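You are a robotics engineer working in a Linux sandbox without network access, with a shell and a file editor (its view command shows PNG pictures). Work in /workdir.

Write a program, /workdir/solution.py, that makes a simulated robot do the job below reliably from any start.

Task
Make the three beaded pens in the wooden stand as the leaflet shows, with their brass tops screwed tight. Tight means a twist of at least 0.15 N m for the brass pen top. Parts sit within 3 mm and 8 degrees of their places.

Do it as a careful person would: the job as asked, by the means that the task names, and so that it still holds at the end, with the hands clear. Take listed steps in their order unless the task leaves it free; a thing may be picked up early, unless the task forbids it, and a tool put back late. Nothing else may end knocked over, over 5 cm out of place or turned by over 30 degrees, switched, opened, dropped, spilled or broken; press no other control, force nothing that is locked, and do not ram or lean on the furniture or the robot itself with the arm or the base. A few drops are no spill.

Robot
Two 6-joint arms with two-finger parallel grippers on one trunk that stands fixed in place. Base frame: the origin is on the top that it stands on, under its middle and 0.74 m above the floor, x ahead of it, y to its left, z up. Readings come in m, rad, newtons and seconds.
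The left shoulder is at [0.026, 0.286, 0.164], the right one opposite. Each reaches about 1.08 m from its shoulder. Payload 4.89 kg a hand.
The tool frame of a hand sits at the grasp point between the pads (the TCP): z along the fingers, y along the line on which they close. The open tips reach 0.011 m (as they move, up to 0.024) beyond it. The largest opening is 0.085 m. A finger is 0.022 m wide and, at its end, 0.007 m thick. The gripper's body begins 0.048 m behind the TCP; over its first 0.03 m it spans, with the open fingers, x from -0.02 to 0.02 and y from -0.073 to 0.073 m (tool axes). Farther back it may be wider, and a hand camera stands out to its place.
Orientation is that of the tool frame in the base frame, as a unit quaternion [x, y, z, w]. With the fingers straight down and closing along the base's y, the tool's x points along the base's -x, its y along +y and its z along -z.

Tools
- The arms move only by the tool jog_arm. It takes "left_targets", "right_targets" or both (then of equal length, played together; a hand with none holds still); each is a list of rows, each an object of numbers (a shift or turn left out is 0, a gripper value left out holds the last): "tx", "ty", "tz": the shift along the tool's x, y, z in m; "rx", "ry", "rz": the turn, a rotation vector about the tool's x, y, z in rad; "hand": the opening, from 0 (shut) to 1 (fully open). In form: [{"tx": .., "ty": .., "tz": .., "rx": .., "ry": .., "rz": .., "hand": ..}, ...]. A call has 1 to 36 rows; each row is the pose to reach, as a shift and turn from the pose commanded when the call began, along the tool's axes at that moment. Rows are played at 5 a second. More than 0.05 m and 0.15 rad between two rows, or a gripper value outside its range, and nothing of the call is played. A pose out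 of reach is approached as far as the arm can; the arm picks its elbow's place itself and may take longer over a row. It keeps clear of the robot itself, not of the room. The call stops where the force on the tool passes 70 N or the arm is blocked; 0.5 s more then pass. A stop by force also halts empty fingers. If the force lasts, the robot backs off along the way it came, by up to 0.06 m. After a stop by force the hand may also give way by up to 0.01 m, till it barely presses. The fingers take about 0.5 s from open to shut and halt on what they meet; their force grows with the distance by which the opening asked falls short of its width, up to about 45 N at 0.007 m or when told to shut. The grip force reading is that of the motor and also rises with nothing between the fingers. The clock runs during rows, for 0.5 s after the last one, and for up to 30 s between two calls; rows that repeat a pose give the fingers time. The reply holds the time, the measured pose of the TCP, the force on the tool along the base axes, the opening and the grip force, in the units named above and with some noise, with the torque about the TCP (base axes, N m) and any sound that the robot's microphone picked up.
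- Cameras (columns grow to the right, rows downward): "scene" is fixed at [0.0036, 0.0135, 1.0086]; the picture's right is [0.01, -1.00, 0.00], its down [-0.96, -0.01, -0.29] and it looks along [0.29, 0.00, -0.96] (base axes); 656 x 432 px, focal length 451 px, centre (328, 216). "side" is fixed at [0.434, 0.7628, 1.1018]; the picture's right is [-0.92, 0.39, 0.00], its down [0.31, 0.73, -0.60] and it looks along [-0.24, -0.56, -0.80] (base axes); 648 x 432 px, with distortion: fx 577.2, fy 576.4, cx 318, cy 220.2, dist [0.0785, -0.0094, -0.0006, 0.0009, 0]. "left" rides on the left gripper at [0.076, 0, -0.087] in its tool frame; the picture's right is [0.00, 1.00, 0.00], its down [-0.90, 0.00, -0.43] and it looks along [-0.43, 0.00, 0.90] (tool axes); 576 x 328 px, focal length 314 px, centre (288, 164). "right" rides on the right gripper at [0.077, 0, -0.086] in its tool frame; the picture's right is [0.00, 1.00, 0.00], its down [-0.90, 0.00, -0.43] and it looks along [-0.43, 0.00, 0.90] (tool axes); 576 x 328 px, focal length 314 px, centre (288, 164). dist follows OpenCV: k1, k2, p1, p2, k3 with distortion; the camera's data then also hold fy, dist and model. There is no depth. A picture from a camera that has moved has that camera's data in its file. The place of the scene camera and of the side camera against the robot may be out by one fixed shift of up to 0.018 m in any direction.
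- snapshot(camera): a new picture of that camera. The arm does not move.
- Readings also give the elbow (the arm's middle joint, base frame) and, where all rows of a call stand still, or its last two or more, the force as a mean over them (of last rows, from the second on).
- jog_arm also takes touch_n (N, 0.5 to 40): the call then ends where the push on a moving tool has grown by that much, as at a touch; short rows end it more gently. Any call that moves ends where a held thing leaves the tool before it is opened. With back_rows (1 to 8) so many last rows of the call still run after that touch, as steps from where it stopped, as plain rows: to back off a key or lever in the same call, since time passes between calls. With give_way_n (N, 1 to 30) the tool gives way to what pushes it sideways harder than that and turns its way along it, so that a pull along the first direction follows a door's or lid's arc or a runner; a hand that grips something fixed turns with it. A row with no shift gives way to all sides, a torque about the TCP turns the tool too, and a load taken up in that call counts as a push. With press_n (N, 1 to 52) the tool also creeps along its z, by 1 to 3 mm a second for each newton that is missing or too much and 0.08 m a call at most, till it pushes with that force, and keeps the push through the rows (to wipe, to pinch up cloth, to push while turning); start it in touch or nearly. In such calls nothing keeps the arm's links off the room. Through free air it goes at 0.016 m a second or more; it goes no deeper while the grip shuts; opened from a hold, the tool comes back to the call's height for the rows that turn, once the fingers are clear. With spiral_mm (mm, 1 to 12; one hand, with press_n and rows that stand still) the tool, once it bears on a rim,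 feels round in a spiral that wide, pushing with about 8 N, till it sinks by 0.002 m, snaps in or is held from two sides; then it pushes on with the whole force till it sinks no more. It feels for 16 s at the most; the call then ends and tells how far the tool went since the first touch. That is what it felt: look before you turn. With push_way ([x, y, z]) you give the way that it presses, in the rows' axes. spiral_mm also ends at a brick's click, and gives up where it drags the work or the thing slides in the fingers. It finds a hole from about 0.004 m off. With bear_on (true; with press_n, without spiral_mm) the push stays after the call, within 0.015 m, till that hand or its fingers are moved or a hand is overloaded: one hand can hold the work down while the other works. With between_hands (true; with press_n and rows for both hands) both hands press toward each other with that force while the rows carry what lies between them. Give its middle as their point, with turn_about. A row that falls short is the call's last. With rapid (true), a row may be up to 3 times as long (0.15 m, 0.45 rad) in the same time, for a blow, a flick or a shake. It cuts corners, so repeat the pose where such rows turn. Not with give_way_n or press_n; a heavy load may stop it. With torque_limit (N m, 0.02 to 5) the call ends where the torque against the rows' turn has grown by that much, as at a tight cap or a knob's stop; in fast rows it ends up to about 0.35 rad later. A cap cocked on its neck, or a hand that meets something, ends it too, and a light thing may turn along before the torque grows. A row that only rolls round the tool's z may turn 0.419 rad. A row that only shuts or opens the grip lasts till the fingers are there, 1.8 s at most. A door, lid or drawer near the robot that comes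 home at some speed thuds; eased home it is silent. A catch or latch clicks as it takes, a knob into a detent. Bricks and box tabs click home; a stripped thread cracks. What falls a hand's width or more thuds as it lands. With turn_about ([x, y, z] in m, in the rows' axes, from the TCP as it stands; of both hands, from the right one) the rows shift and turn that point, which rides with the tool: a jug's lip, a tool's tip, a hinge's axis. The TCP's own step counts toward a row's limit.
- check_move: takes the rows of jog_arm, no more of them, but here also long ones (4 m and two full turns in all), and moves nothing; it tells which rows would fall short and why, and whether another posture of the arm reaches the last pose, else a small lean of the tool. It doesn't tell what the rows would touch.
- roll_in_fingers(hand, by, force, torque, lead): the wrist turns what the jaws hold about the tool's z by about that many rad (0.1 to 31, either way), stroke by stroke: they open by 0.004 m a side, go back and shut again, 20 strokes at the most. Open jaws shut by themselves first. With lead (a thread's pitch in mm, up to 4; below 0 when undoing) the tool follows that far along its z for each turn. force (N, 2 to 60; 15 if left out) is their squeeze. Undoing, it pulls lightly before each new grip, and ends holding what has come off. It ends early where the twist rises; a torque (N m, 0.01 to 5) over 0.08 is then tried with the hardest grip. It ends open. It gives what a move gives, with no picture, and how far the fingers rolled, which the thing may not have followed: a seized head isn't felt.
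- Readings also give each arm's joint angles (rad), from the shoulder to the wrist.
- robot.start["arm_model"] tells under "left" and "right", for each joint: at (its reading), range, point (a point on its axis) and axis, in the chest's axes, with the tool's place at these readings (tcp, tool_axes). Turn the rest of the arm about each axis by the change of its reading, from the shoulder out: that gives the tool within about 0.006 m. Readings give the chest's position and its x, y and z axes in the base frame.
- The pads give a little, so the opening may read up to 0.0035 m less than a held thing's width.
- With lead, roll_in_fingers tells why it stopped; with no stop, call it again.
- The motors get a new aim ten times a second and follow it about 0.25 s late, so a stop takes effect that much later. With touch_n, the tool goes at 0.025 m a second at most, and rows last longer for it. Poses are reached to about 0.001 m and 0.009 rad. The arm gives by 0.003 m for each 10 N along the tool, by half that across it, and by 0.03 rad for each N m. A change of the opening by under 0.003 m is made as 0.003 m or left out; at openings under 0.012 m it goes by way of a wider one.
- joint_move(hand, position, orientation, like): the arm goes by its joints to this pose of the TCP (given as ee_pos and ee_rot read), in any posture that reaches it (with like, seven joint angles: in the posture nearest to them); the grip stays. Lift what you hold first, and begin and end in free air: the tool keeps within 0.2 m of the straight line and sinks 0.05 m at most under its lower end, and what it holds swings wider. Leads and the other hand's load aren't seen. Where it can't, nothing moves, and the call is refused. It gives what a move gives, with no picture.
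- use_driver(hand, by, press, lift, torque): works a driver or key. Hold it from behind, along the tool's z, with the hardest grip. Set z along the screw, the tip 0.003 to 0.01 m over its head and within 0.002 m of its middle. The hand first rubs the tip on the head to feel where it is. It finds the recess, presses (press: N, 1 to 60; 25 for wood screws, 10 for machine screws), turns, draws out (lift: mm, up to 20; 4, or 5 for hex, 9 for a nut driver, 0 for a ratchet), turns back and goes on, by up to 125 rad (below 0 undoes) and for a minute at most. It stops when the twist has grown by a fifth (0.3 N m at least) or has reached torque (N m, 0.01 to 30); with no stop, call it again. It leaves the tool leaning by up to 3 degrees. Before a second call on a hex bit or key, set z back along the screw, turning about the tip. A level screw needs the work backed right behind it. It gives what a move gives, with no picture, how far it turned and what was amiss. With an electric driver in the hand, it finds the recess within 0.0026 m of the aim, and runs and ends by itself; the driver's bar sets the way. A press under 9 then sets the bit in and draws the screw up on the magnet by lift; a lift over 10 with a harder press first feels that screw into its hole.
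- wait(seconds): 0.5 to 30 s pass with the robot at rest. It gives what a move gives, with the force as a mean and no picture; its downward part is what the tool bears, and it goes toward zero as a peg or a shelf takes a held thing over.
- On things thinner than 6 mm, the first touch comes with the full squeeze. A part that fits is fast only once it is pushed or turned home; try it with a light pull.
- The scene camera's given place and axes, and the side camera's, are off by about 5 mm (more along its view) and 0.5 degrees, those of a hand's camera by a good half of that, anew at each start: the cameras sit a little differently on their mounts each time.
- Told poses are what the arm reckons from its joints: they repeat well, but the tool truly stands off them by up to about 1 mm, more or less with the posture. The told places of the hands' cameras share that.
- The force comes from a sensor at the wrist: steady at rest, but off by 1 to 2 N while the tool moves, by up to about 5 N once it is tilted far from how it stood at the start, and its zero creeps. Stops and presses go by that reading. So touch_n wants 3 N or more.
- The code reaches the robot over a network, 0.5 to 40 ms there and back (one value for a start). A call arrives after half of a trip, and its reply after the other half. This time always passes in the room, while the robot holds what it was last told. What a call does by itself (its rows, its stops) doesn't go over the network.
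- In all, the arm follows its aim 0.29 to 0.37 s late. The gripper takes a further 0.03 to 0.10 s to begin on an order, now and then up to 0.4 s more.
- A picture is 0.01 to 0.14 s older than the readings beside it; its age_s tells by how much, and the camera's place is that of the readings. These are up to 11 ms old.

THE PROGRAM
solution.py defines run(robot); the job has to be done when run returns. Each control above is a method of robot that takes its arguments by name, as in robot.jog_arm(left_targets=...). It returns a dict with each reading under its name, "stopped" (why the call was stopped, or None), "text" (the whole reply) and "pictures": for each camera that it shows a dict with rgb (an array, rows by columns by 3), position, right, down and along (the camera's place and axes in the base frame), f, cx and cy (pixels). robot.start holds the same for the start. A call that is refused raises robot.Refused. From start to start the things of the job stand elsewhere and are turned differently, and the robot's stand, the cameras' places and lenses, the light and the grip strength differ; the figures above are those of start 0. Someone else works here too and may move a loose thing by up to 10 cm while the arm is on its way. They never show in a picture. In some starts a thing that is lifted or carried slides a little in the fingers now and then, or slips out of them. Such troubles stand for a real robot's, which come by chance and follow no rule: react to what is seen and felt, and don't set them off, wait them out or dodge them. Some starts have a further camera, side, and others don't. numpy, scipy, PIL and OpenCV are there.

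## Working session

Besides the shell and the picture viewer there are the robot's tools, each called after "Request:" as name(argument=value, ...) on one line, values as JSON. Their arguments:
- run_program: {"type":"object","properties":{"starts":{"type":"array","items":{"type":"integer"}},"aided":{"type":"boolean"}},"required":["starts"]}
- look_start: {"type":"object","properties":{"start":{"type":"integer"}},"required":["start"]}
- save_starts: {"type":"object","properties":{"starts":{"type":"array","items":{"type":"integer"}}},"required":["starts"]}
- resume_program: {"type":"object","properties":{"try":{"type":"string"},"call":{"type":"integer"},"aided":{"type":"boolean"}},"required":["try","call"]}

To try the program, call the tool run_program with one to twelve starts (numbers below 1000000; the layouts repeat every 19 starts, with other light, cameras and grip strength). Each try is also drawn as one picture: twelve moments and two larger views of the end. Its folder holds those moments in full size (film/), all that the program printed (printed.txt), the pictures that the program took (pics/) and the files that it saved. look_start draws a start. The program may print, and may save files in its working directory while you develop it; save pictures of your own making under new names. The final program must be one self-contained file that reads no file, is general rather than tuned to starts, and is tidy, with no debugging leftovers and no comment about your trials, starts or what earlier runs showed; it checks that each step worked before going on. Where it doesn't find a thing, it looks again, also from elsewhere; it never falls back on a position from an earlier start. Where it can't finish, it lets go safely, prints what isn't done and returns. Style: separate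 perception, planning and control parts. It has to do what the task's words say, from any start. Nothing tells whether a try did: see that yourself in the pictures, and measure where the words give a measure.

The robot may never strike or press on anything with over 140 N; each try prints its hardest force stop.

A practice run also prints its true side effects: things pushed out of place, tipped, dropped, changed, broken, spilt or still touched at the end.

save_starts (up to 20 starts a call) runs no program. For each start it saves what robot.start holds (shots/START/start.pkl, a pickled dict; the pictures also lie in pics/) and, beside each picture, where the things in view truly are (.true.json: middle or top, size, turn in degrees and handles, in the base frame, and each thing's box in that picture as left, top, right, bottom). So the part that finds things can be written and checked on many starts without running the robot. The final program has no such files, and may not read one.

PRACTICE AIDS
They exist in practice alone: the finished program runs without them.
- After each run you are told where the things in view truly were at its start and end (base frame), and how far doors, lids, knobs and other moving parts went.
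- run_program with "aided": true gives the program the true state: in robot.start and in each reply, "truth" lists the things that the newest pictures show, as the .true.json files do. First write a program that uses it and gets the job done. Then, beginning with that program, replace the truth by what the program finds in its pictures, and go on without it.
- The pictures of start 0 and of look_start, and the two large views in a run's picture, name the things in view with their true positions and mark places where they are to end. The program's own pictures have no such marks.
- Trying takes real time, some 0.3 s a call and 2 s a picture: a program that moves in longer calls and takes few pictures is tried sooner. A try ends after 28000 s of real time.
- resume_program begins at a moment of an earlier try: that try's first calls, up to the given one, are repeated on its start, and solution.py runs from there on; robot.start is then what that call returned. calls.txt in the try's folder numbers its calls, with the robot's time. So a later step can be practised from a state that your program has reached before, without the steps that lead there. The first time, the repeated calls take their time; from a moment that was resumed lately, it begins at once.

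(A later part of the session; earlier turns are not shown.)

```bash
cd /workdir; wc -l src/*.py; ls; ls dev tmp | head -150
```

```text
   119 src/a_head.py
   107 src/b_kit.py
   244 src/c_view.py
    54 src/d_lens.py
   218 src/e_survey.py
   269 src/f_close.py
   188 src/g_scene.py
   155 src/p_arm.py
   154 src/q_path.py
   352 src/q_plan.py
   132 src/r_rig.py
   176 src/s_crew.py
   395 src/t_job.py
  2563 total
dev
pics
runs
shots
solution.py
src
start0
tmp
dev:
C
L
S
base.py
build.sh
data.py
e1.py
e10.py
e11.py
e12.py
e13.py
e2.py
e3.py
e4.py
e5.py
e6.py
e7.py
e8.py
e9.py
lib.py
mock.py
mont.py
rec.py
rp.py
spy.py
sub.py
z.py

tmp:
G.txt
LP.pkl
S.pkl
a.png
a.py
b.png
cal.pkl
cal.py
cal2.py
cal3.py
cal4.py
col.py
col2.py
cover.py
data.pkl
ed1.py
ed2.py
ed3.py
es.py
g.png
g0.png
g1.py
g12.png
g16.png
g4.png
g8.png
held2.py
held3.py
held4.py
heldset.pkl
heldset.py
hp.pkl
hp.py
l1.py
l2.py
l3.py
l4.py
l5.py
lens_018.pkl
lens_019.pkl
lens_021_start0.pkl
lens_023_start13.pkl
lens_023_start16.pkl
lens_023_start2.pkl
lens_023_start4.pkl
lens_024_start0.pkl
lens_024_start1.pkl
lens_024_start14.pkl
lens_024_start16.pkl
lens_024_start17.pkl
lens_024_start18.pkl
lens_024_start2.pkl
lens_024_start3.pkl
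lens_024_start4.pkl
lens_024_start5.pkl
lens_024_start7.pkl
lens_024_start9.pkl
lens_025_start35.pkl
lens_025_start6.pkl
lens_025_start8.pkl
lenses.pkl
lying.py
m1.txt
m2.txt
m3.py
map.py
o.py
o1.txt
o2.py
o2.txt
penset.py
pl.py
pl2.py
pl3.py
prof
reach.py
regr.py
scene0.pkl
scene1.pkl
scene10.pkl
scene11.pkl
scene12.pkl
scene13.pkl
scene14.pkl
scene15.pkl
scene16.pkl
scene17.pkl
scene18.pkl
scene2.pkl
scene3.pkl
scene4.pkl
scene5.pkl
scene6.pkl
scene7.pkl
scene8.pkl
scene9.pkl
sh.py
sh2.py
slide.py
src_025
st.py
sv.py
sv2.py
t.py
t2.py
t3.py
tab.py
top3.py
wr.py
```

```bash
cd /workdir; cat src/a_head.py src/b_kit.py src/c_view.py
```

```text
"""Make three beaded pens in the wooden stand and screw their brass tops tight.

The file has four parts: the kit and some geometry, perception (pictures to
poses), planning (poses to clear arm paths) and control (paths to robot calls,
and the steps of the job with their checks). Lengths are in m, angles in rad,
and poses are in the base frame unless a name says otherwise.
"""
import collections
import contextlib
import copy
import functools
import itertools
from dataclasses import dataclass, field
from typing import NamedTuple

import cv2
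import numpy as np
from scipy import ndimage
from scipy.spatial.transform import Rotation

# =============================================================================
# Geometry
# =============================================================================

UP = np.array([0.0, 0.0, 1.0])
FINGERS_DOWN = np.diag([-1.0, 1.0, -1.0])
HANDS = ("left", "right")


class Trouble(Exception):
    """A step did not work out; the message says which."""


class NoWay(Trouble):
    """An arm cannot get to where it should go; it has not moved."""


class Pose(NamedTuple):
    p: np.ndarray
    R: np.ndarray

    def moved(self, shift):
        return Pose(self.p + shift, self.R)

    def at_height(self, z):
        return Pose(np.array([self.p[0], self.p[1], z]), self.R)

    def to_base(self, local):
        return self.p + np.asarray(local) @ self.R.T

    def to_local(self, point):
        return (np.asarray(point) - self.p) @ self.R

    def carry(self, local):
        """The pose in the base frame of what has the pose local in this frame."""
        return Pose(self.to_base(local.p), self.R @ local.R)

    def inverse(self):
        return Pose(-self.p @ self.R, self.R.T)


ORIGIN = Pose(np.zeros(3), np.eye(3))


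def upright_at(place):
    return Pose(np.array(place, float), np.eye(3))


def turn(vector):
    return Rotation.from_rotvec(vector).as_matrix()


def turn_z(angle):
    return turn([0.0, 0.0, angle])


def attitude(yaw, pitch=0.0):
    """Tool axes with the fingers down, leaning by pitch toward the heading yaw."""
    return turn_z(yaw) @ turn([0.0, -pitch, 0.0]) @ FINGERS_DOWN


def leaning(axis, start=UP):
    """The least turn that takes start to axis."""
    normal = np.cross(start, axis)
    return turn(normal / max(length(normal), 1e-12) * angle_between(start, axis))


def bearing(v):
    return float(np.arctan2(v[1], v[0]))


def heading(angle):
    return np.array([np.cos(angle), np.sin(angle), 0.0])


def unit(v):
    return v / np.linalg.norm(v, axis=-1, keepdims=True)


def length(v):
    return float(np.linalg.norm(v))


def wrap(angle):
    return (angle + np.pi) % (2 * np.pi) - np.pi


def angle_between(a, b):
    return float(np.arccos(np.clip(unit(a) @ unit(b), -1, 1)))


def turn_between(Ra, Rb):
    return Rotation.from_matrix(Ra.T @ Rb).as_rotvec()


def other(hand):
    return HANDS[hand == "left"]


# =============================================================================
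# The kit
# =============================================================================

def circle(radius, z, sides=24):
    angles = np.arange(sides) * 2 * np.pi / sides
    return np.column_stack([radius * np.cos(angles), radius * np.sin(angles), np.full(sides, z)])


def corners(half):
    return np.array(list(itertools.product((-1, 1), repeat=3))) * half


@dataclass(frozen=True)
class Shape:
    """A convex body of revolution about its z axis, around its middle, and the tilts at which it can lie."""
    profile: tuple
    width: float
    sides: int = 24
    open_ends: tuple = (1, -1)
    lies_at: tuple = (np.pi / 2,)

    @property
    def points(self):
        return np.vstack([circle(r, z, self.sides) for r, z in self.profile])

    @property
    def radius(self):
        return max(r for r, _ in self.profile)

    @property
    def half(self):
        return max(z for _, z in self.profile)

    def reach(self, R, way):
        """How far the body, turned by R, stands out from its middle along way."""
        return float((self.points @ R.T @ way).max())


def in_mm(*profile):
    return tuple((r / 1000, z / 1000) for r, z in profile)


def mirrored(*profile):
    return in_mm(*profile, *((r, -z) for r, z in profile))


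ROUND = Shape(mirrored((8.7, 0.3), (7.95, 3.1), (6.2, 5.8), (4.0, 8.0)), width=0.018, lies_at=(0.55, 1.15, 1.57))
DISC = Shape(mirrored((12.0, 2.3), (8.0, 4.2), (4.0, 5.0)), width=0.024)
FACETED = Shape(mirrored((11.2, 4.45), (8.0, 7.0)), width=0.020, sides=6)
TOP = Shape(in_mm((6.15, -8.25), (7.65, -6.7), (7.85, 3.5), (6.1, 6.8), (2.95, 8.25)), width=0.016,
            open_ends=(-1,), lies_at=(1.52, 2.15, 2.77))
BARREL = Shape(in_mm((5.0, -44.0), (5.0, 44.0)), width=0.010, open_ends=())
MOUTH_RADIUS = 0.0027


class Kind(NamedTuple):
    name: str
    colour: str
    shape: Shape


def bead(colour, form):
    shape = {"round": ROUND, "disc": DISC, "faceted": FACETED}[form]
    return Kind(f"{colour} {form} bead", colour, shape)


def pen(colour):
    return Kind(f"{colour} pen", colour, BARREL)


BRASS_TOP = Kind("brass top", "brass", TOP)

# The stand, the boards that the kit comes on and the leaflet; their origins lie on the table.
STAND_HALF = np.array([0.100, 0.035, 0.020])
SOCKETS = np.array([[-0.065, 0, 0.041], [0, 0, 0.041], [0.065, 0, 0.041]])
RING_RADIUS = 0.011
PLATE, PLATE_HALF = np.array([0, -0.0295, 0.041]), np.array([0.030, 0.0035, 0.0005])
BOARD_HALF = np.array([0.080, 0.090, 0.004])
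BEAD_PEGS = np.array(list(itertools.product((-0.055, 0, 0.055), (-0.06, 0, 0.06), [0])))
TOP_PEGS = np.array(list(itertools.product([-0.045], (-0.06, 0, 0.06), [0])))
PEN_HOLDERS = np.array(list(itertools.product([0.040], (-0.06, 0, 0.06), [0])))
COLLAR_HEIGHT, PIN_HEIGHT, HOLDER_HEIGHT = 0.013, 0.021, 0.033
LEAFLET_SHEET = Pose(np.array([0.0743, 0.0, 0.1356]), turn([0.0, np.pi / 6, 0.0]))
LEAFLET_HALF = np.array([0.001, 0.210, 0.1485])
WALL_BEHIND_LEAFLET = 0.20
TABLE_SIZE = (0.78, 1.40)

# A pen from the middle of its barrel: its point, the shoulder that the beads rest on, the end of its rod.
PEN_POINT, PEN_SHOULDER, PEN_END = -0.044, 0.044, 0.091
PEN_PAINT = (-0.032, 0.040)
ROD_RADIUS = 0.0012
SEATED_PEN_HEIGHT = 0.052
ROD_END_HEIGHT = SEATED_PEN_HEIGHT + PEN_END

# How far the rod reaches into a top that rests on it and into one that is screwed home, and the thread's pitch.
TOP_RESTS_BY, TOP_SEATS_BY = 0.002, 0.006
THREAD_PITCH = 0.00065
TIGHT_TWIST = 0.15

# The leaflet: the pens from left to right, seen from the stand's brass plate, and their parts from below.
RECIPE = (
    (pen("gold"), bead("red", "round"), bead("white", "disc"), bead("green", "faceted"), BRASS_TOP),
    (pen("pink"), bead("teal", "faceted"), bead("blue", "round"), bead("orange", "disc"), BRASS_TOP),
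    (pen("navy"), bead("yellow", "disc"), bead("purple", "faceted"), bead("pink", "round"), BRASS_TOP))


# =============================================================================
# Perception: pictures
# =============================================================================

# Hues as (log red/green, log blue/green) against the table's, and how pale a sheen may make them.
HUES = {
    "table": (-0.01, 0.01, 1.0), "white": (0.08, 0.01, 1.0), "board": (0.20, -0.23, 0.65),
    "walnut": (0.35, -0.19, 0.65), "red": (1.15, 0.07, 0.6), "pink": (0.50, 0.12, 0.6),
    "orange": (0.70, -0.52, 0.65), "yellow": (0.28, -0.80, 0.55), "purple": (0.36, 0.57, 0.5),
    "blue": (-0.26, 0.46, 0.45), "teal": (-0.41, -0.05, 0.55), "green": (-0.42, -0.34, 0.45),
    "navy": (0.08, 0.25, 0.55), "brass": (0.35, -0.90, 0.5), "gold": (0.45, -0.90, 0.6)}
LOOKALIKES = ({"yellow", "brass", "gold"}, {"blue", "navy"})
HUE_STEP, HUE_CELLS = 0.0125, 256


def hue_of(rgb):
    return np.log((rgb[..., [0, 2]] + 6.0) / (rgb[..., 1:2] + 6.0))


@functools.cache
def hue_tables():
    """For each colour, a table over all hues of how surely they are that colour."""
    scale = (np.arange(HUE_CELLS) - HUE_CELLS // 2) * HUE_STEP
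    white = np.array(HUES["white"][:2])
    hues = np.stack(np.meshgrid(scale, scale, indexing="ij"), -1) - white
    fits = {}
    for name, (*hue, palest) in HUES.items():
        full = hue - white
        strength = np.clip(hues @ full / max(full @ full, 1e-9), palest, 1.6 if palest < 1 else 1)
        spread = 0.03 + 0.08 * length(full) * strength
        miss = np.linalg.norm(hues - strength[..., None] * full, axis=-1) / spread
        fits[name] = (1 + miss ** 2 / 4) ** -3
    tables = {}
    for name, fit in fits.items():
        alike = next((group for group in LOOKALIKES if name in group), {name})
        rivals = sum(f for rival, f in fits.items() if rival not in alike)
        tables[name] = (fit / (fit + rivals + 0.002)).astype(np.float32)
    return tables


class Lens(NamedTuple):
    """A hand camera's pose in the tool frame, and the hue that it gives the table."""
    mount: Pose
    cast: np.ndarray = np.zeros(2)


def finger_blocks(opening):
    """Convex pieces of the fingers in the tool frame."""
    gap, tip = opening / 2, tip_reach(opening)
    pad = list(itertools.product((-0.011, 0.011), (gap, gap + 0.007), (tip, tip - 0.038)))
    back = list(itertools.product((-0.008, 0.008), (gap + 0.002, gap + 0.013), (tip - 0.010, tip - 0.038)))
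    link = list(itertools.product((-0.015, 0.015), (gap + 0.002, gap + 0.030), (tip - 0.036, tip - 0.055)))
    return [np.array(block) * [1, side, 1] for block in (pad, back, link) for side in (1, -1)]


class Shot(NamedTuple):
    """A picture of a hand camera, that hand's pose and opening, and balls that cover the arms."""
    picture: dict
    hand: Pose
    opening: float
    arms: np.ndarray = np.empty((0, 4))


class View:
    """A shot, with the means to relate it to the base frame. The fingers are masked, and the arms up to a depth."""

    def __init__(self, shot, lens, depth=np.inf):
        picture, self.hand, self.opening, arms = shot
        self.camera = self.hand.carry(lens.mount)
        self.focal, self.centre = picture["f"], np.array([picture["cx"], picture["cy"]]) - 0.5
        self.rgb = picture["rgb"].astype(np.float32)
        cells = (hue_of(cv2.GaussianBlur(self.rgb, (0, 0), 0.7)) - lens.cast) / HUE_STEP + HUE_CELLS // 2
        self.hue_cells = tuple(np.moveaxis(np.clip(cells.round(), 0, HUE_CELLS - 1).astype(np.uint8), -1, 0))
        self.free = np.ones(self.rgb.shape[:2], np.float32)
        for block in finger_blocks(self.opening):
            self.hide(self.hand.to_base(block))
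        fronts = self.camera.to_local(arms[:, :3])[:, 2] - arms[:, 3]
        for ball in arms[(fronts > 0) & (fronts < depth)]:
            rim = circle(ball[3], 0, 12)
            self.hide(ball[:3] + np.vstack([rim, rim[:, [2, 0, 1]], rim[:, [0, 2, 1]]]))

    def in_hand(self):
        """The same view, related to the tool frame instead."""
        twin = copy.copy(self)
        twin.hand, twin.camera = ORIGIN, self.hand.inverse().carry(self.camera)
        return twin

    def project(self, points):
        local = self.camera.to_local(points)
        return self.centre + self.focal * local[..., :2] / np.maximum(local[..., 2:], 1e-3)

    def scale(self, point):
        """Pixels to the metre at a point."""
        return self.focal / self.camera.to_local(point)[..., 2]

    def hide(self, body):
        """Mark the picture of a convex body as not to be looked at."""
        hull = cv2.convexHull(np.clip(self.project(body), -1e4, 1e4).round().astype(np.int32))
        cv2.fillConvexPoly(self.free, hull, 0)

    def without(self, bodies):
        """The same view with some bodies hidden."""
        twin = copy.copy(self)
        twin.free = self.free.copy()
        for body in bodies:
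            twin.hide(body)
        return twin

    def likeness(self, colour):
        return hue_tables()[colour][self.hue_cells]

    def holes(self):
        """High in small dark spots."""
        grey = cv2.GaussianBlur(self.rgb.sum(-1), (0, 0), 0.6) + 10
        around = cv2.morphologyEx(grey, cv2.MORPH_CLOSE, cv2.getStructuringElement(cv2.MORPH_ELLIPSE, (17, 17)))
        return np.clip(2 * (1 - grey / around), 0, 1)

    def streaks(self):
        """High in thin upright lines of any colour."""
        smooth = cv2.GaussianBlur(self.rgb, (0, 0), 0.7)
        around = ndimage.median_filter(smooth, (1, 19, 1))
        return np.clip(4 * np.linalg.norm(smooth - around, axis=-1) / (np.linalg.norm(around, axis=-1) + 40), 0, 1)

    def shows(self, points):
        return sample(self.free, self.project(points)) > 0.99


def sample(image, uv):
    """The image at the given pixel places; zero outside of it."""
    places = np.asarray(uv, np.float32)
    values = cv2.remap(image, places.reshape(len(places), -1, 2), None, cv2.INTER_LINEAR)
    return values.reshape(places.shape[:-1] + image.shape[2:])


# =============================================================================
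# Perception: fitting outlines to edges
# =============================================================================

class Trace(NamedTuple):
    """An outline to look for: points of a body, their outward normals in the view, and a map
    that is high inside of the outline."""
    view: View
    points: np.ndarray
    normals: np.ndarray
    inside: np.ndarray
    masked: bool = True


def silhouette(view, pose, points, spacing=3.0):
    """Points of a convex body along its outline in a view, and the outward normals there."""
    uv = view.project(pose.to_base(points))
    hull = cv2.convexHull(uv.astype(np.float32), returnPoints=False)[:, 0]
    hull = np.append(hull, hull[0])
    sides = np.diff(uv[hull], axis=0)
    run = np.concatenate([[0], np.cumsum(np.linalg.norm(sides, axis=1))])
    count = int(np.clip(run[-1] / spacing, 12, 120))
    marks = (np.arange(count) + 0.5) * run[-1] / count
    k = np.searchsorted(run, marks) - 1
    share = ((marks - run[k]) / np.diff(run)[k])[:, None]
    return ((1 - share) * points[hull[k]] + share * points[hull[k + 1]],
            unit(sides[k])[:, ::-1] * [1, -1])


def find_edges(trace, uv, reach):
    """How far out along the normals the edge lies, how clear it is (0 to 1), and where it can be seen."""
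    offsets = np.arange(-reach - 2, reach + 2.1, 0.5)
    rays = uv[:, None] + offsets[:, None] * trace.normals[:, None]
    along = trace.normals[:, None, ::-1] * [1, -1]
    colour, inside = (sum(sample(image, rays + k * along) for k in (-1, 0, 1)) / 3
                      for image in (trace.view.rgb, trace.inside))
    steep = np.linalg.norm(colour[:, 5:-3] - colour[:, 3:-5], axis=-1)
    drop = np.maximum(inside[:, :-8] - inside[:, 8:], 0)
    free = sample(trace.view.free if trace.masked else np.ones_like(trace.view.free), rays)
    score = steep * drop * free[:, 4:-4] * np.exp(-0.5 * (offsets[4:-4] / reach) ** 2)
    near = np.abs(np.arange(score.shape[1]) - score.argmax(1)[:, None]) <= 2
    peak = near * np.maximum(steep - 0.5 * (near * steep).max(1, keepdims=True), 0) + 1e-9
    seen = free[:, np.abs(offsets) <= 2].min(1) > 0.99
    return peak @ offsets[4:-4] / peak.sum(1), (near * drop * free[:, 4:-4]).max(1) * seen, seen


class Fit(NamedTuple):
    """A pose, with the numbers of outline points that lie on a clear edge and that are in sight."""
    pose: Pose
    hits: float
    seen: int

    @property
    def support(self):
        return self.hits / max(self.seen, 8)

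    @property
    def merit(self):
        return 2 * self.hits - self.seen


def support_of(fit):
    return fit.support


def merit_of(fit):
    return fit.merit


def fit_outlines(traces_of, guess, ways, reaches):
    """Move a body from the pose guess till its outlines lie on edges.

    ways has one row for each way that it may move: a shift and a turn (base axes) of one
    likely size. reaches tells how many pixels to search in each round.
    """
    def moved(x):
        step = x @ ways
        return Pose(guess.p + step[:3], turn(step[3:]) @ guess.R)

    def heights(x):
        pose = moved(x)
        return np.concatenate([(t.view.project(pose.to_base(t.points)) * t.normals).sum(1) for t in traces])

    x = np.zeros(len(ways))
    for reach in reaches:
        pose = moved(x)
        traces = traces_of(pose)
        found = [find_edges(t, t.view.project(pose.to_base(t.points)), reach) for t in traces]
        offsets, clear, seen = map(np.concatenate, zip(*found))
        now = heights(x)
        slopes = np.column_stack([(heights(x + 0.01 * way) - now) / 0.01 for way in np.eye(len(x))])
        change, misses = np.zeros_like(x), offsets
        for width in (reach, reach / 2, reach / 4, reach / 4):
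            weights = clear / (1 + (misses / max(width, 0.5)) ** 2) ** 2
            change = np.linalg.solve((slopes.T * weights) @ slopes + np.eye(len(x)),
                                     (slopes.T * weights) @ offsets - x)
            misses = offsets - slopes @ change
        x = x + change
    hits = np.minimum(clear / 0.4, 1) * np.exp(-0.5 * (misses / 0.7) ** 2)
    return Fit(moved(x), float(hits.sum()), int(seen.sum()))


def freedom(shifts, turns=(0, 0, 0), axes=np.eye(3)):
    """Ways to move along and about the given axes, by the given likely sizes."""
    ways = np.diag([*shifts, *turns]) @ np.kron(np.eye(2), axes.T)
    return ways[ways.any(1)]
```

```bash
cd /workdir; cat src/d_lens.py src/e_survey.py
```

```text
# =============================================================================
# Perception: calibrating a hand camera
# =============================================================================

# Straight edges of an open finger in mm from the middle of its pad's end: from, to, toward the lighter side.
FINGER_EDGES = (
    ((7, 0, 0), (-6, 0, 0), (0, -1, 0)),
    ((-11, 0, -6), (-11, 0, -24), (0, -1, 0)),
    ((11, 1.43, -6), (11, 1.43, -36), (0, 1, 0)),
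    ((11, 6.56, -22), (11, 6.56, -36), (0, -1, 0)),
    ((11, 2.5, -37.45), (11, 5.5, -37.45), (0, 0, 1)))


def told_lens(shot):
    axes = np.column_stack([shot.picture[name] for name in ("right", "down", "along")])
    camera = Pose(np.array(shot.picture["position"]), Rotation.from_matrix(axes).as_matrix())
    return Lens(shot.hand.inverse().carry(camera))


def finger_trace(view, shade, pose):
    points, normals = [], []
    for side, (a, b, out) in itertools.product((1, -1), FINGER_EDGES):
        edge = (np.linspace(a, b, 6) / 1000 + [0, view.opening / 2, tip_reach(view.opening)]) * [1, side, 1]
        uv, beside = (view.project(pose.to_base(edge + np.multiply(out, [k, k * side, k]))) for k in (0, 1e-4))
        normal = unit(uv[-1] - uv[0])[::-1] * [1, -1]
        points.append(edge)
        normals += [normal * np.sign((beside - uv)[0] @ normal)] * len(edge)
    return Trace(view, np.vstack(points), np.array(normals), shade, masked=False)


def calibrate(shots):
    """The true lens, from the open fingers and the table in some shots taken from high up."""
    told = told_lens(shots[0])
    views = [View(Shot(shot.picture, ORIGIN, MAX_OPENING), told) for shot in shots]
    greys = [cv2.GaussianBlur(view.rgb.mean(-1), (0, 0), 0.7) + 1 for view in views]
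    shades = [np.clip(2 - 2 * grey / cv2.dilate(grey, np.ones((7, 7))), 0, 1) for grey in greys]

    def traces(pose):
        return [finger_trace(view, shade, pose) for view, shade in zip(views, shades)]

    starts = itertools.product((-0.004, 0.0, 0.004), repeat=3)
    best = max((fit_outlines(traces, ORIGIN.moved(start), freedom([0.003] * 3), (8, 4, 2)) for start in starts),
               key=lambda fit: fit.support)
    best = fit_outlines(traces, best.pose, freedom([0.003] * 3, [0.008] * 3), (2, 2, 2))
    if best.support < 0.5:
        raise Trouble("a hand camera does not show its fingers")
    pixels = np.vstack([view.rgb[:190:2, 150:426:2].reshape(-1, 3) for view in views])
    hues = hue_of(pixels[(pixels.max(1) < 250) & (pixels[:, 1] > 70)])
    cast = np.array([-0.03, -0.05])
    for width in (0.2, 0.1, 0.05):
        cast = np.median(hues[np.abs(hues - cast).max(1) < width], axis=0)
    return Lens(best.pose.inverse().carry(told.mount), cast)


# =============================================================================
# Perception: finding things on the table
# =============================================================================

CELL = 0.002
GRID = np.stack(np.meshgrid(np.arange(-0.22, 0.72, CELL), np.arange(-0.66, 0.68, CELL), [0.0],
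                            indexing="ij"), -1)[:, :, 0]


def from_above(view, image, height):
    """The image laid on the table's grid at a height, and where the view sees that grid."""
    uv = view.project(GRID + np.multiply.outer(height, UP))
    return sample(image, uv), sample(view.free, uv) > 0.99


def merged(views, image_of, height):
    """The mean over the views of an image laid on the grid, and where any of them sees it."""
    total = weight = 0
    for view in views:
        values, seen = from_above(view, image_of(view), height)
        seen &= from_above(view, view.rgb.min(-1), height)[0] < 250
        total, weight = total + values * seen, weight + seen
    return (total / np.maximum(weight, 1)).astype(np.float32), (weight > 0).astype(np.float32)


def mean_under(kernel, values, seen):
    """The mean of what is seen under a kernel, and the share of the kernel that is seen."""
    kernel = (kernel / kernel.sum()).astype(np.float32)
    total, share = (cv2.filter2D(np.float32(a), -1, kernel, borderType=cv2.BORDER_CONSTANT)
                    for a in (values * seen, seen))
    return total / np.maximum(share, 0.01), share


def best_placing(values, seen, zones, yaws):
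    """The pose on the table at which the map is highest in the first of two zones and lowest in the other.

    zones(x, y) marks the two in the thing's own axes. Returns the pose and the contrast.
    """
    values, seen = values[::2, ::2], seen[::2, ::2]
    spots = np.stack(np.meshgrid(*[np.arange(-64, 65) * 2 * CELL] * 2, [0.0], indexing="ij"), -1)[:, :, 0]
    best = (ORIGIN, -np.inf)
    for yaw in yaws:
        local = spots @ turn_z(yaw)
        (inner, a), (outer, b) = (mean_under(zone, values, seen) for zone in zones(local[..., 0], local[..., 1]))
        contrast = (inner - outer) * np.sqrt(np.clip(2 * np.minimum(a, b), 0, 1))
        if contrast.max() > best[1]:
            best = (Pose(GRID[::2, ::2].reshape(-1, 3)[contrast.argmax()], turn_z(yaw)), contrast.max())
    return best


def rectangle_zones(half):
    def zones(x, y):
        beyond = np.maximum(np.abs(x) - half[0], np.abs(y) - half[1])
        return (beyond < 0) & (beyond > -0.04), (beyond > 0) & (beyond < 0.016)
    return zones


def slab_traces(views, half, colour):
    """What to look for of a box of one colour that lies on the table."""
    insides = [view.likeness(colour) for view in views]
    body = corners(half) + half[2] * UP
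    return lambda pose: [Trace(view, *silhouette(view, pose, body, 6.0), inside)
                         for view, inside in zip(views, insides)]


def either_way(pose):
    return pose, Pose(pose.p, pose.R @ turn_z(np.pi))


def nearer_way(pose, before):
    return min(either_way(pose), key=lambda way: length(turn_between(way.R, before.R)))


def leaflet_body(pose):
    return pose.carry(LEAFLET_SHEET).to_base(corners(LEAFLET_HALF))


def find_leaflet(views):
    """The pose of the middle of the leaflet's lower edge, with x pointing behind it; or None."""
    def zones(x, y):
        sheet = (x > 0) & (x < 0.024) & (np.abs(y) < LEAFLET_HALF[1])
        return sheet, (x > -0.016) & (x < 0.024) & (np.abs(y) < LEAFLET_HALF[1] + 0.04) & ~sheet

    def not_table(view):
        return 1 - view.likeness("table")

    pose, contrast = best_placing(*merged(views, not_table, 0.007), zones, np.radians(np.arange(-30, 31, 2)))
    if contrast < 0.25:
        return None
    body, insides = leaflet_body(ORIGIN), [not_table(view) for view in views]

    def traces(pose):
        return [Trace(view, *silhouette(view, pose, body, 6.0), inside) for view, inside in zip(views, insides)]

    return fit_outlines(traces, pose, freedom([0.01, 0.02, 0], [0, 0, 0.03]), (16, 8, 4, 3)).pose


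def fit_board(views, guess):
    return fit_outlines(slab_traces(views, BOARD_HALF, "board"), guess,
                        freedom([0.005, 0.005, 0], [0, 0, 0.08]), (12, 8, 4, 3, 2))


def find_boards(views):
    values, seen = merged(views, lambda view: view.likeness("board"), 2 * BOARD_HALF[2])
    boards = []
    for _ in range(2):
        pose, contrast = best_placing(values, seen, rectangle_zones(BOARD_HALF), np.radians(np.arange(-90, 90, 5)))
        if contrast > 0.4:
            boards.append(fit_board(views, pose).pose)
            values[(np.abs(pose.to_local(GRID)) < BOARD_HALF + 0.004).all(-1)] = 0
    return boards


def fit_stand(views, guess):
    """The stand's pose from its rings and its outline."""
    box = slab_traces(views, STAND_HALF - [0.0005, 0.0005, 0], "walnut")
    not_wood = [1 - view.likeness("walnut") for view in views]

    def traces(pose):
        return box(pose) + [Trace(view, *silhouette(view, pose, circle(RING_RADIUS, 0) + socket, 2.0), inside)
                            for view, inside in zip(views, not_wood) for socket in SOCKETS]

    return fit_outlines(traces, guess, freedom([0.005, 0.005, 0], [0, 0, 0.04]), (10, 5, 3, 2))


def find_stand(views, before):
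    """The stand's pose, with its brass plate toward -y; or None. before is its last known pose, if any."""
    values, seen = merged(views, lambda view: view.likeness("walnut"), 2 * STAND_HALF[2])
    pose, contrast = best_placing(values, seen, rectangle_zones(STAND_HALF), np.radians(np.arange(0, 180, 4)))
    fit = fit_stand(views, pose)
    strip = PLATE + np.outer(np.linspace(-0.026, 0.026, 14), [1, 0, 0])

    def plate_seen(pose):
        spots = pose.to_base(strip)
        wood = np.concatenate([sample(view.likeness("walnut"), view.project(spots))[view.shows(spots)]
                               for view in views])
        return 1 - wood.mean() if len(wood) else 0.5

    if contrast < 0.3 or fit.support < 0.35:
        return None
    if before is not None:
        return nearer_way(fit.pose, before)
    ways = sorted(either_way(fit.pose), key=plate_seen)
    return ways[1] if plate_seen(ways[1]) - plate_seen(ways[0]) > 0.25 else None


def disc_kernel(inner, outer):
    steps = np.arange(-int(outer / CELL), int(outer / CELL) + 1) * CELL
    radius = np.hypot(*np.meshgrid(steps, steps))
    return (radius >= inner) & (radius <= outer)


def peaks(score, height, least=0.12, count=6):
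    """The highest tops of a map over the grid, as (score, upright pose at that height)."""
    places = GRID + np.multiply.outer(height, UP)
    cells = np.argwhere((score == ndimage.maximum_filter(score, 11)) & (score > least))
    found = [(float(score[tuple(cell)]), upright_at(places[tuple(cell)])) for cell in cells]
    return likeliest_first(found)[:count]


def likeliest_first(leads):
    return sorted(leads, key=lambda lead: -lead[0])


def agreed(scores, seen):
    """The views' mean score, with the worst of three or more left out, since a thing may hide the place."""
    scores, seen = np.array(scores), np.array(seen)
    count = seen.sum(0)
    worst = np.where(count > 2, np.where(seen, scores, 1).min(0), 0)
    return ((scores * seen).sum(0) - worst) / (count - (count > 2) + 0.25)


def spot_parts(views, kind, floor):
    """Likely poses of a loose bead or top, taken to be upright, as (score, pose); floor is a height map."""
    radius, height = kind.shape.radius, floor * 1.3 + kind.shape.half
    scores, seen = [], []
    for view in views:
        values, visible = from_above(view, view.likeness(kind.colour), height)
        inner, share = mean_under(disc_kernel(0.4 * radius, 0.95 * radius), values, visible)
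        outer, _ = mean_under(disc_kernel(1.25 * radius, 1.25 * radius + 0.005), values, visible)
        scores.append(inner - 1.3 * outer)
        seen.append(share > 0.7)
    return peaks(agreed(scores, seen), height)


def spot_standing_pens(views, kind):
    """Likely poses of an upright pen, as (score, pose)."""
    scores, seen = [], []
    for view in views:
        likeness = view.likeness(kind.colour)
        levels, visible = zip(*(from_above(view, likeness, z) for z in np.linspace(0.045, 0.085, 5)))
        along = np.float32(np.sort(levels, 0)[:3].mean(0))
        scores.append(cv2.blur(along, (3, 3)) - mean_under(disc_kernel(0.009, 0.012), along, np.ones_like(along))[0])
        seen.append(np.all(visible, 0))
    return peaks(agreed(scores, seen), SEATED_PEN_HEIGHT)


def in_holders(leads, board):
    """The leads to standing pens that stand in the holders of a board with this pose."""
    holders = board.to_base(PEN_HOLDERS)
    return [(score, pose) for score, pose in leads if np.linalg.norm((holders - pose.p)[:, :2], axis=1).min() < 0.012]


def spot_lying_pens(views, kind):
    """The likeliest pose of a pen that lies, in a list of (score, pose); its ends may be the other way round."""
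    def zones(x, y):
        along = np.abs(x) < 0.034
        return along & (np.abs(y) < 0.0045), along & (np.abs(y) > 0.012) & (np.abs(y) < 0.022)

    leads = []
    for height in (0.006, 0.016, 0.028):
        values, seen = merged(views, lambda view: view.likeness(kind.colour), height)
        pose, contrast = best_placing(values, seen, zones, np.radians(np.arange(0, 180, 6)))
        if contrast > 0.2:
            leads.append((float(contrast), Pose(pose.p + height * UP, leaning(pose.R[:, 0]))))
    return likeliest_first(leads)[:1]
```

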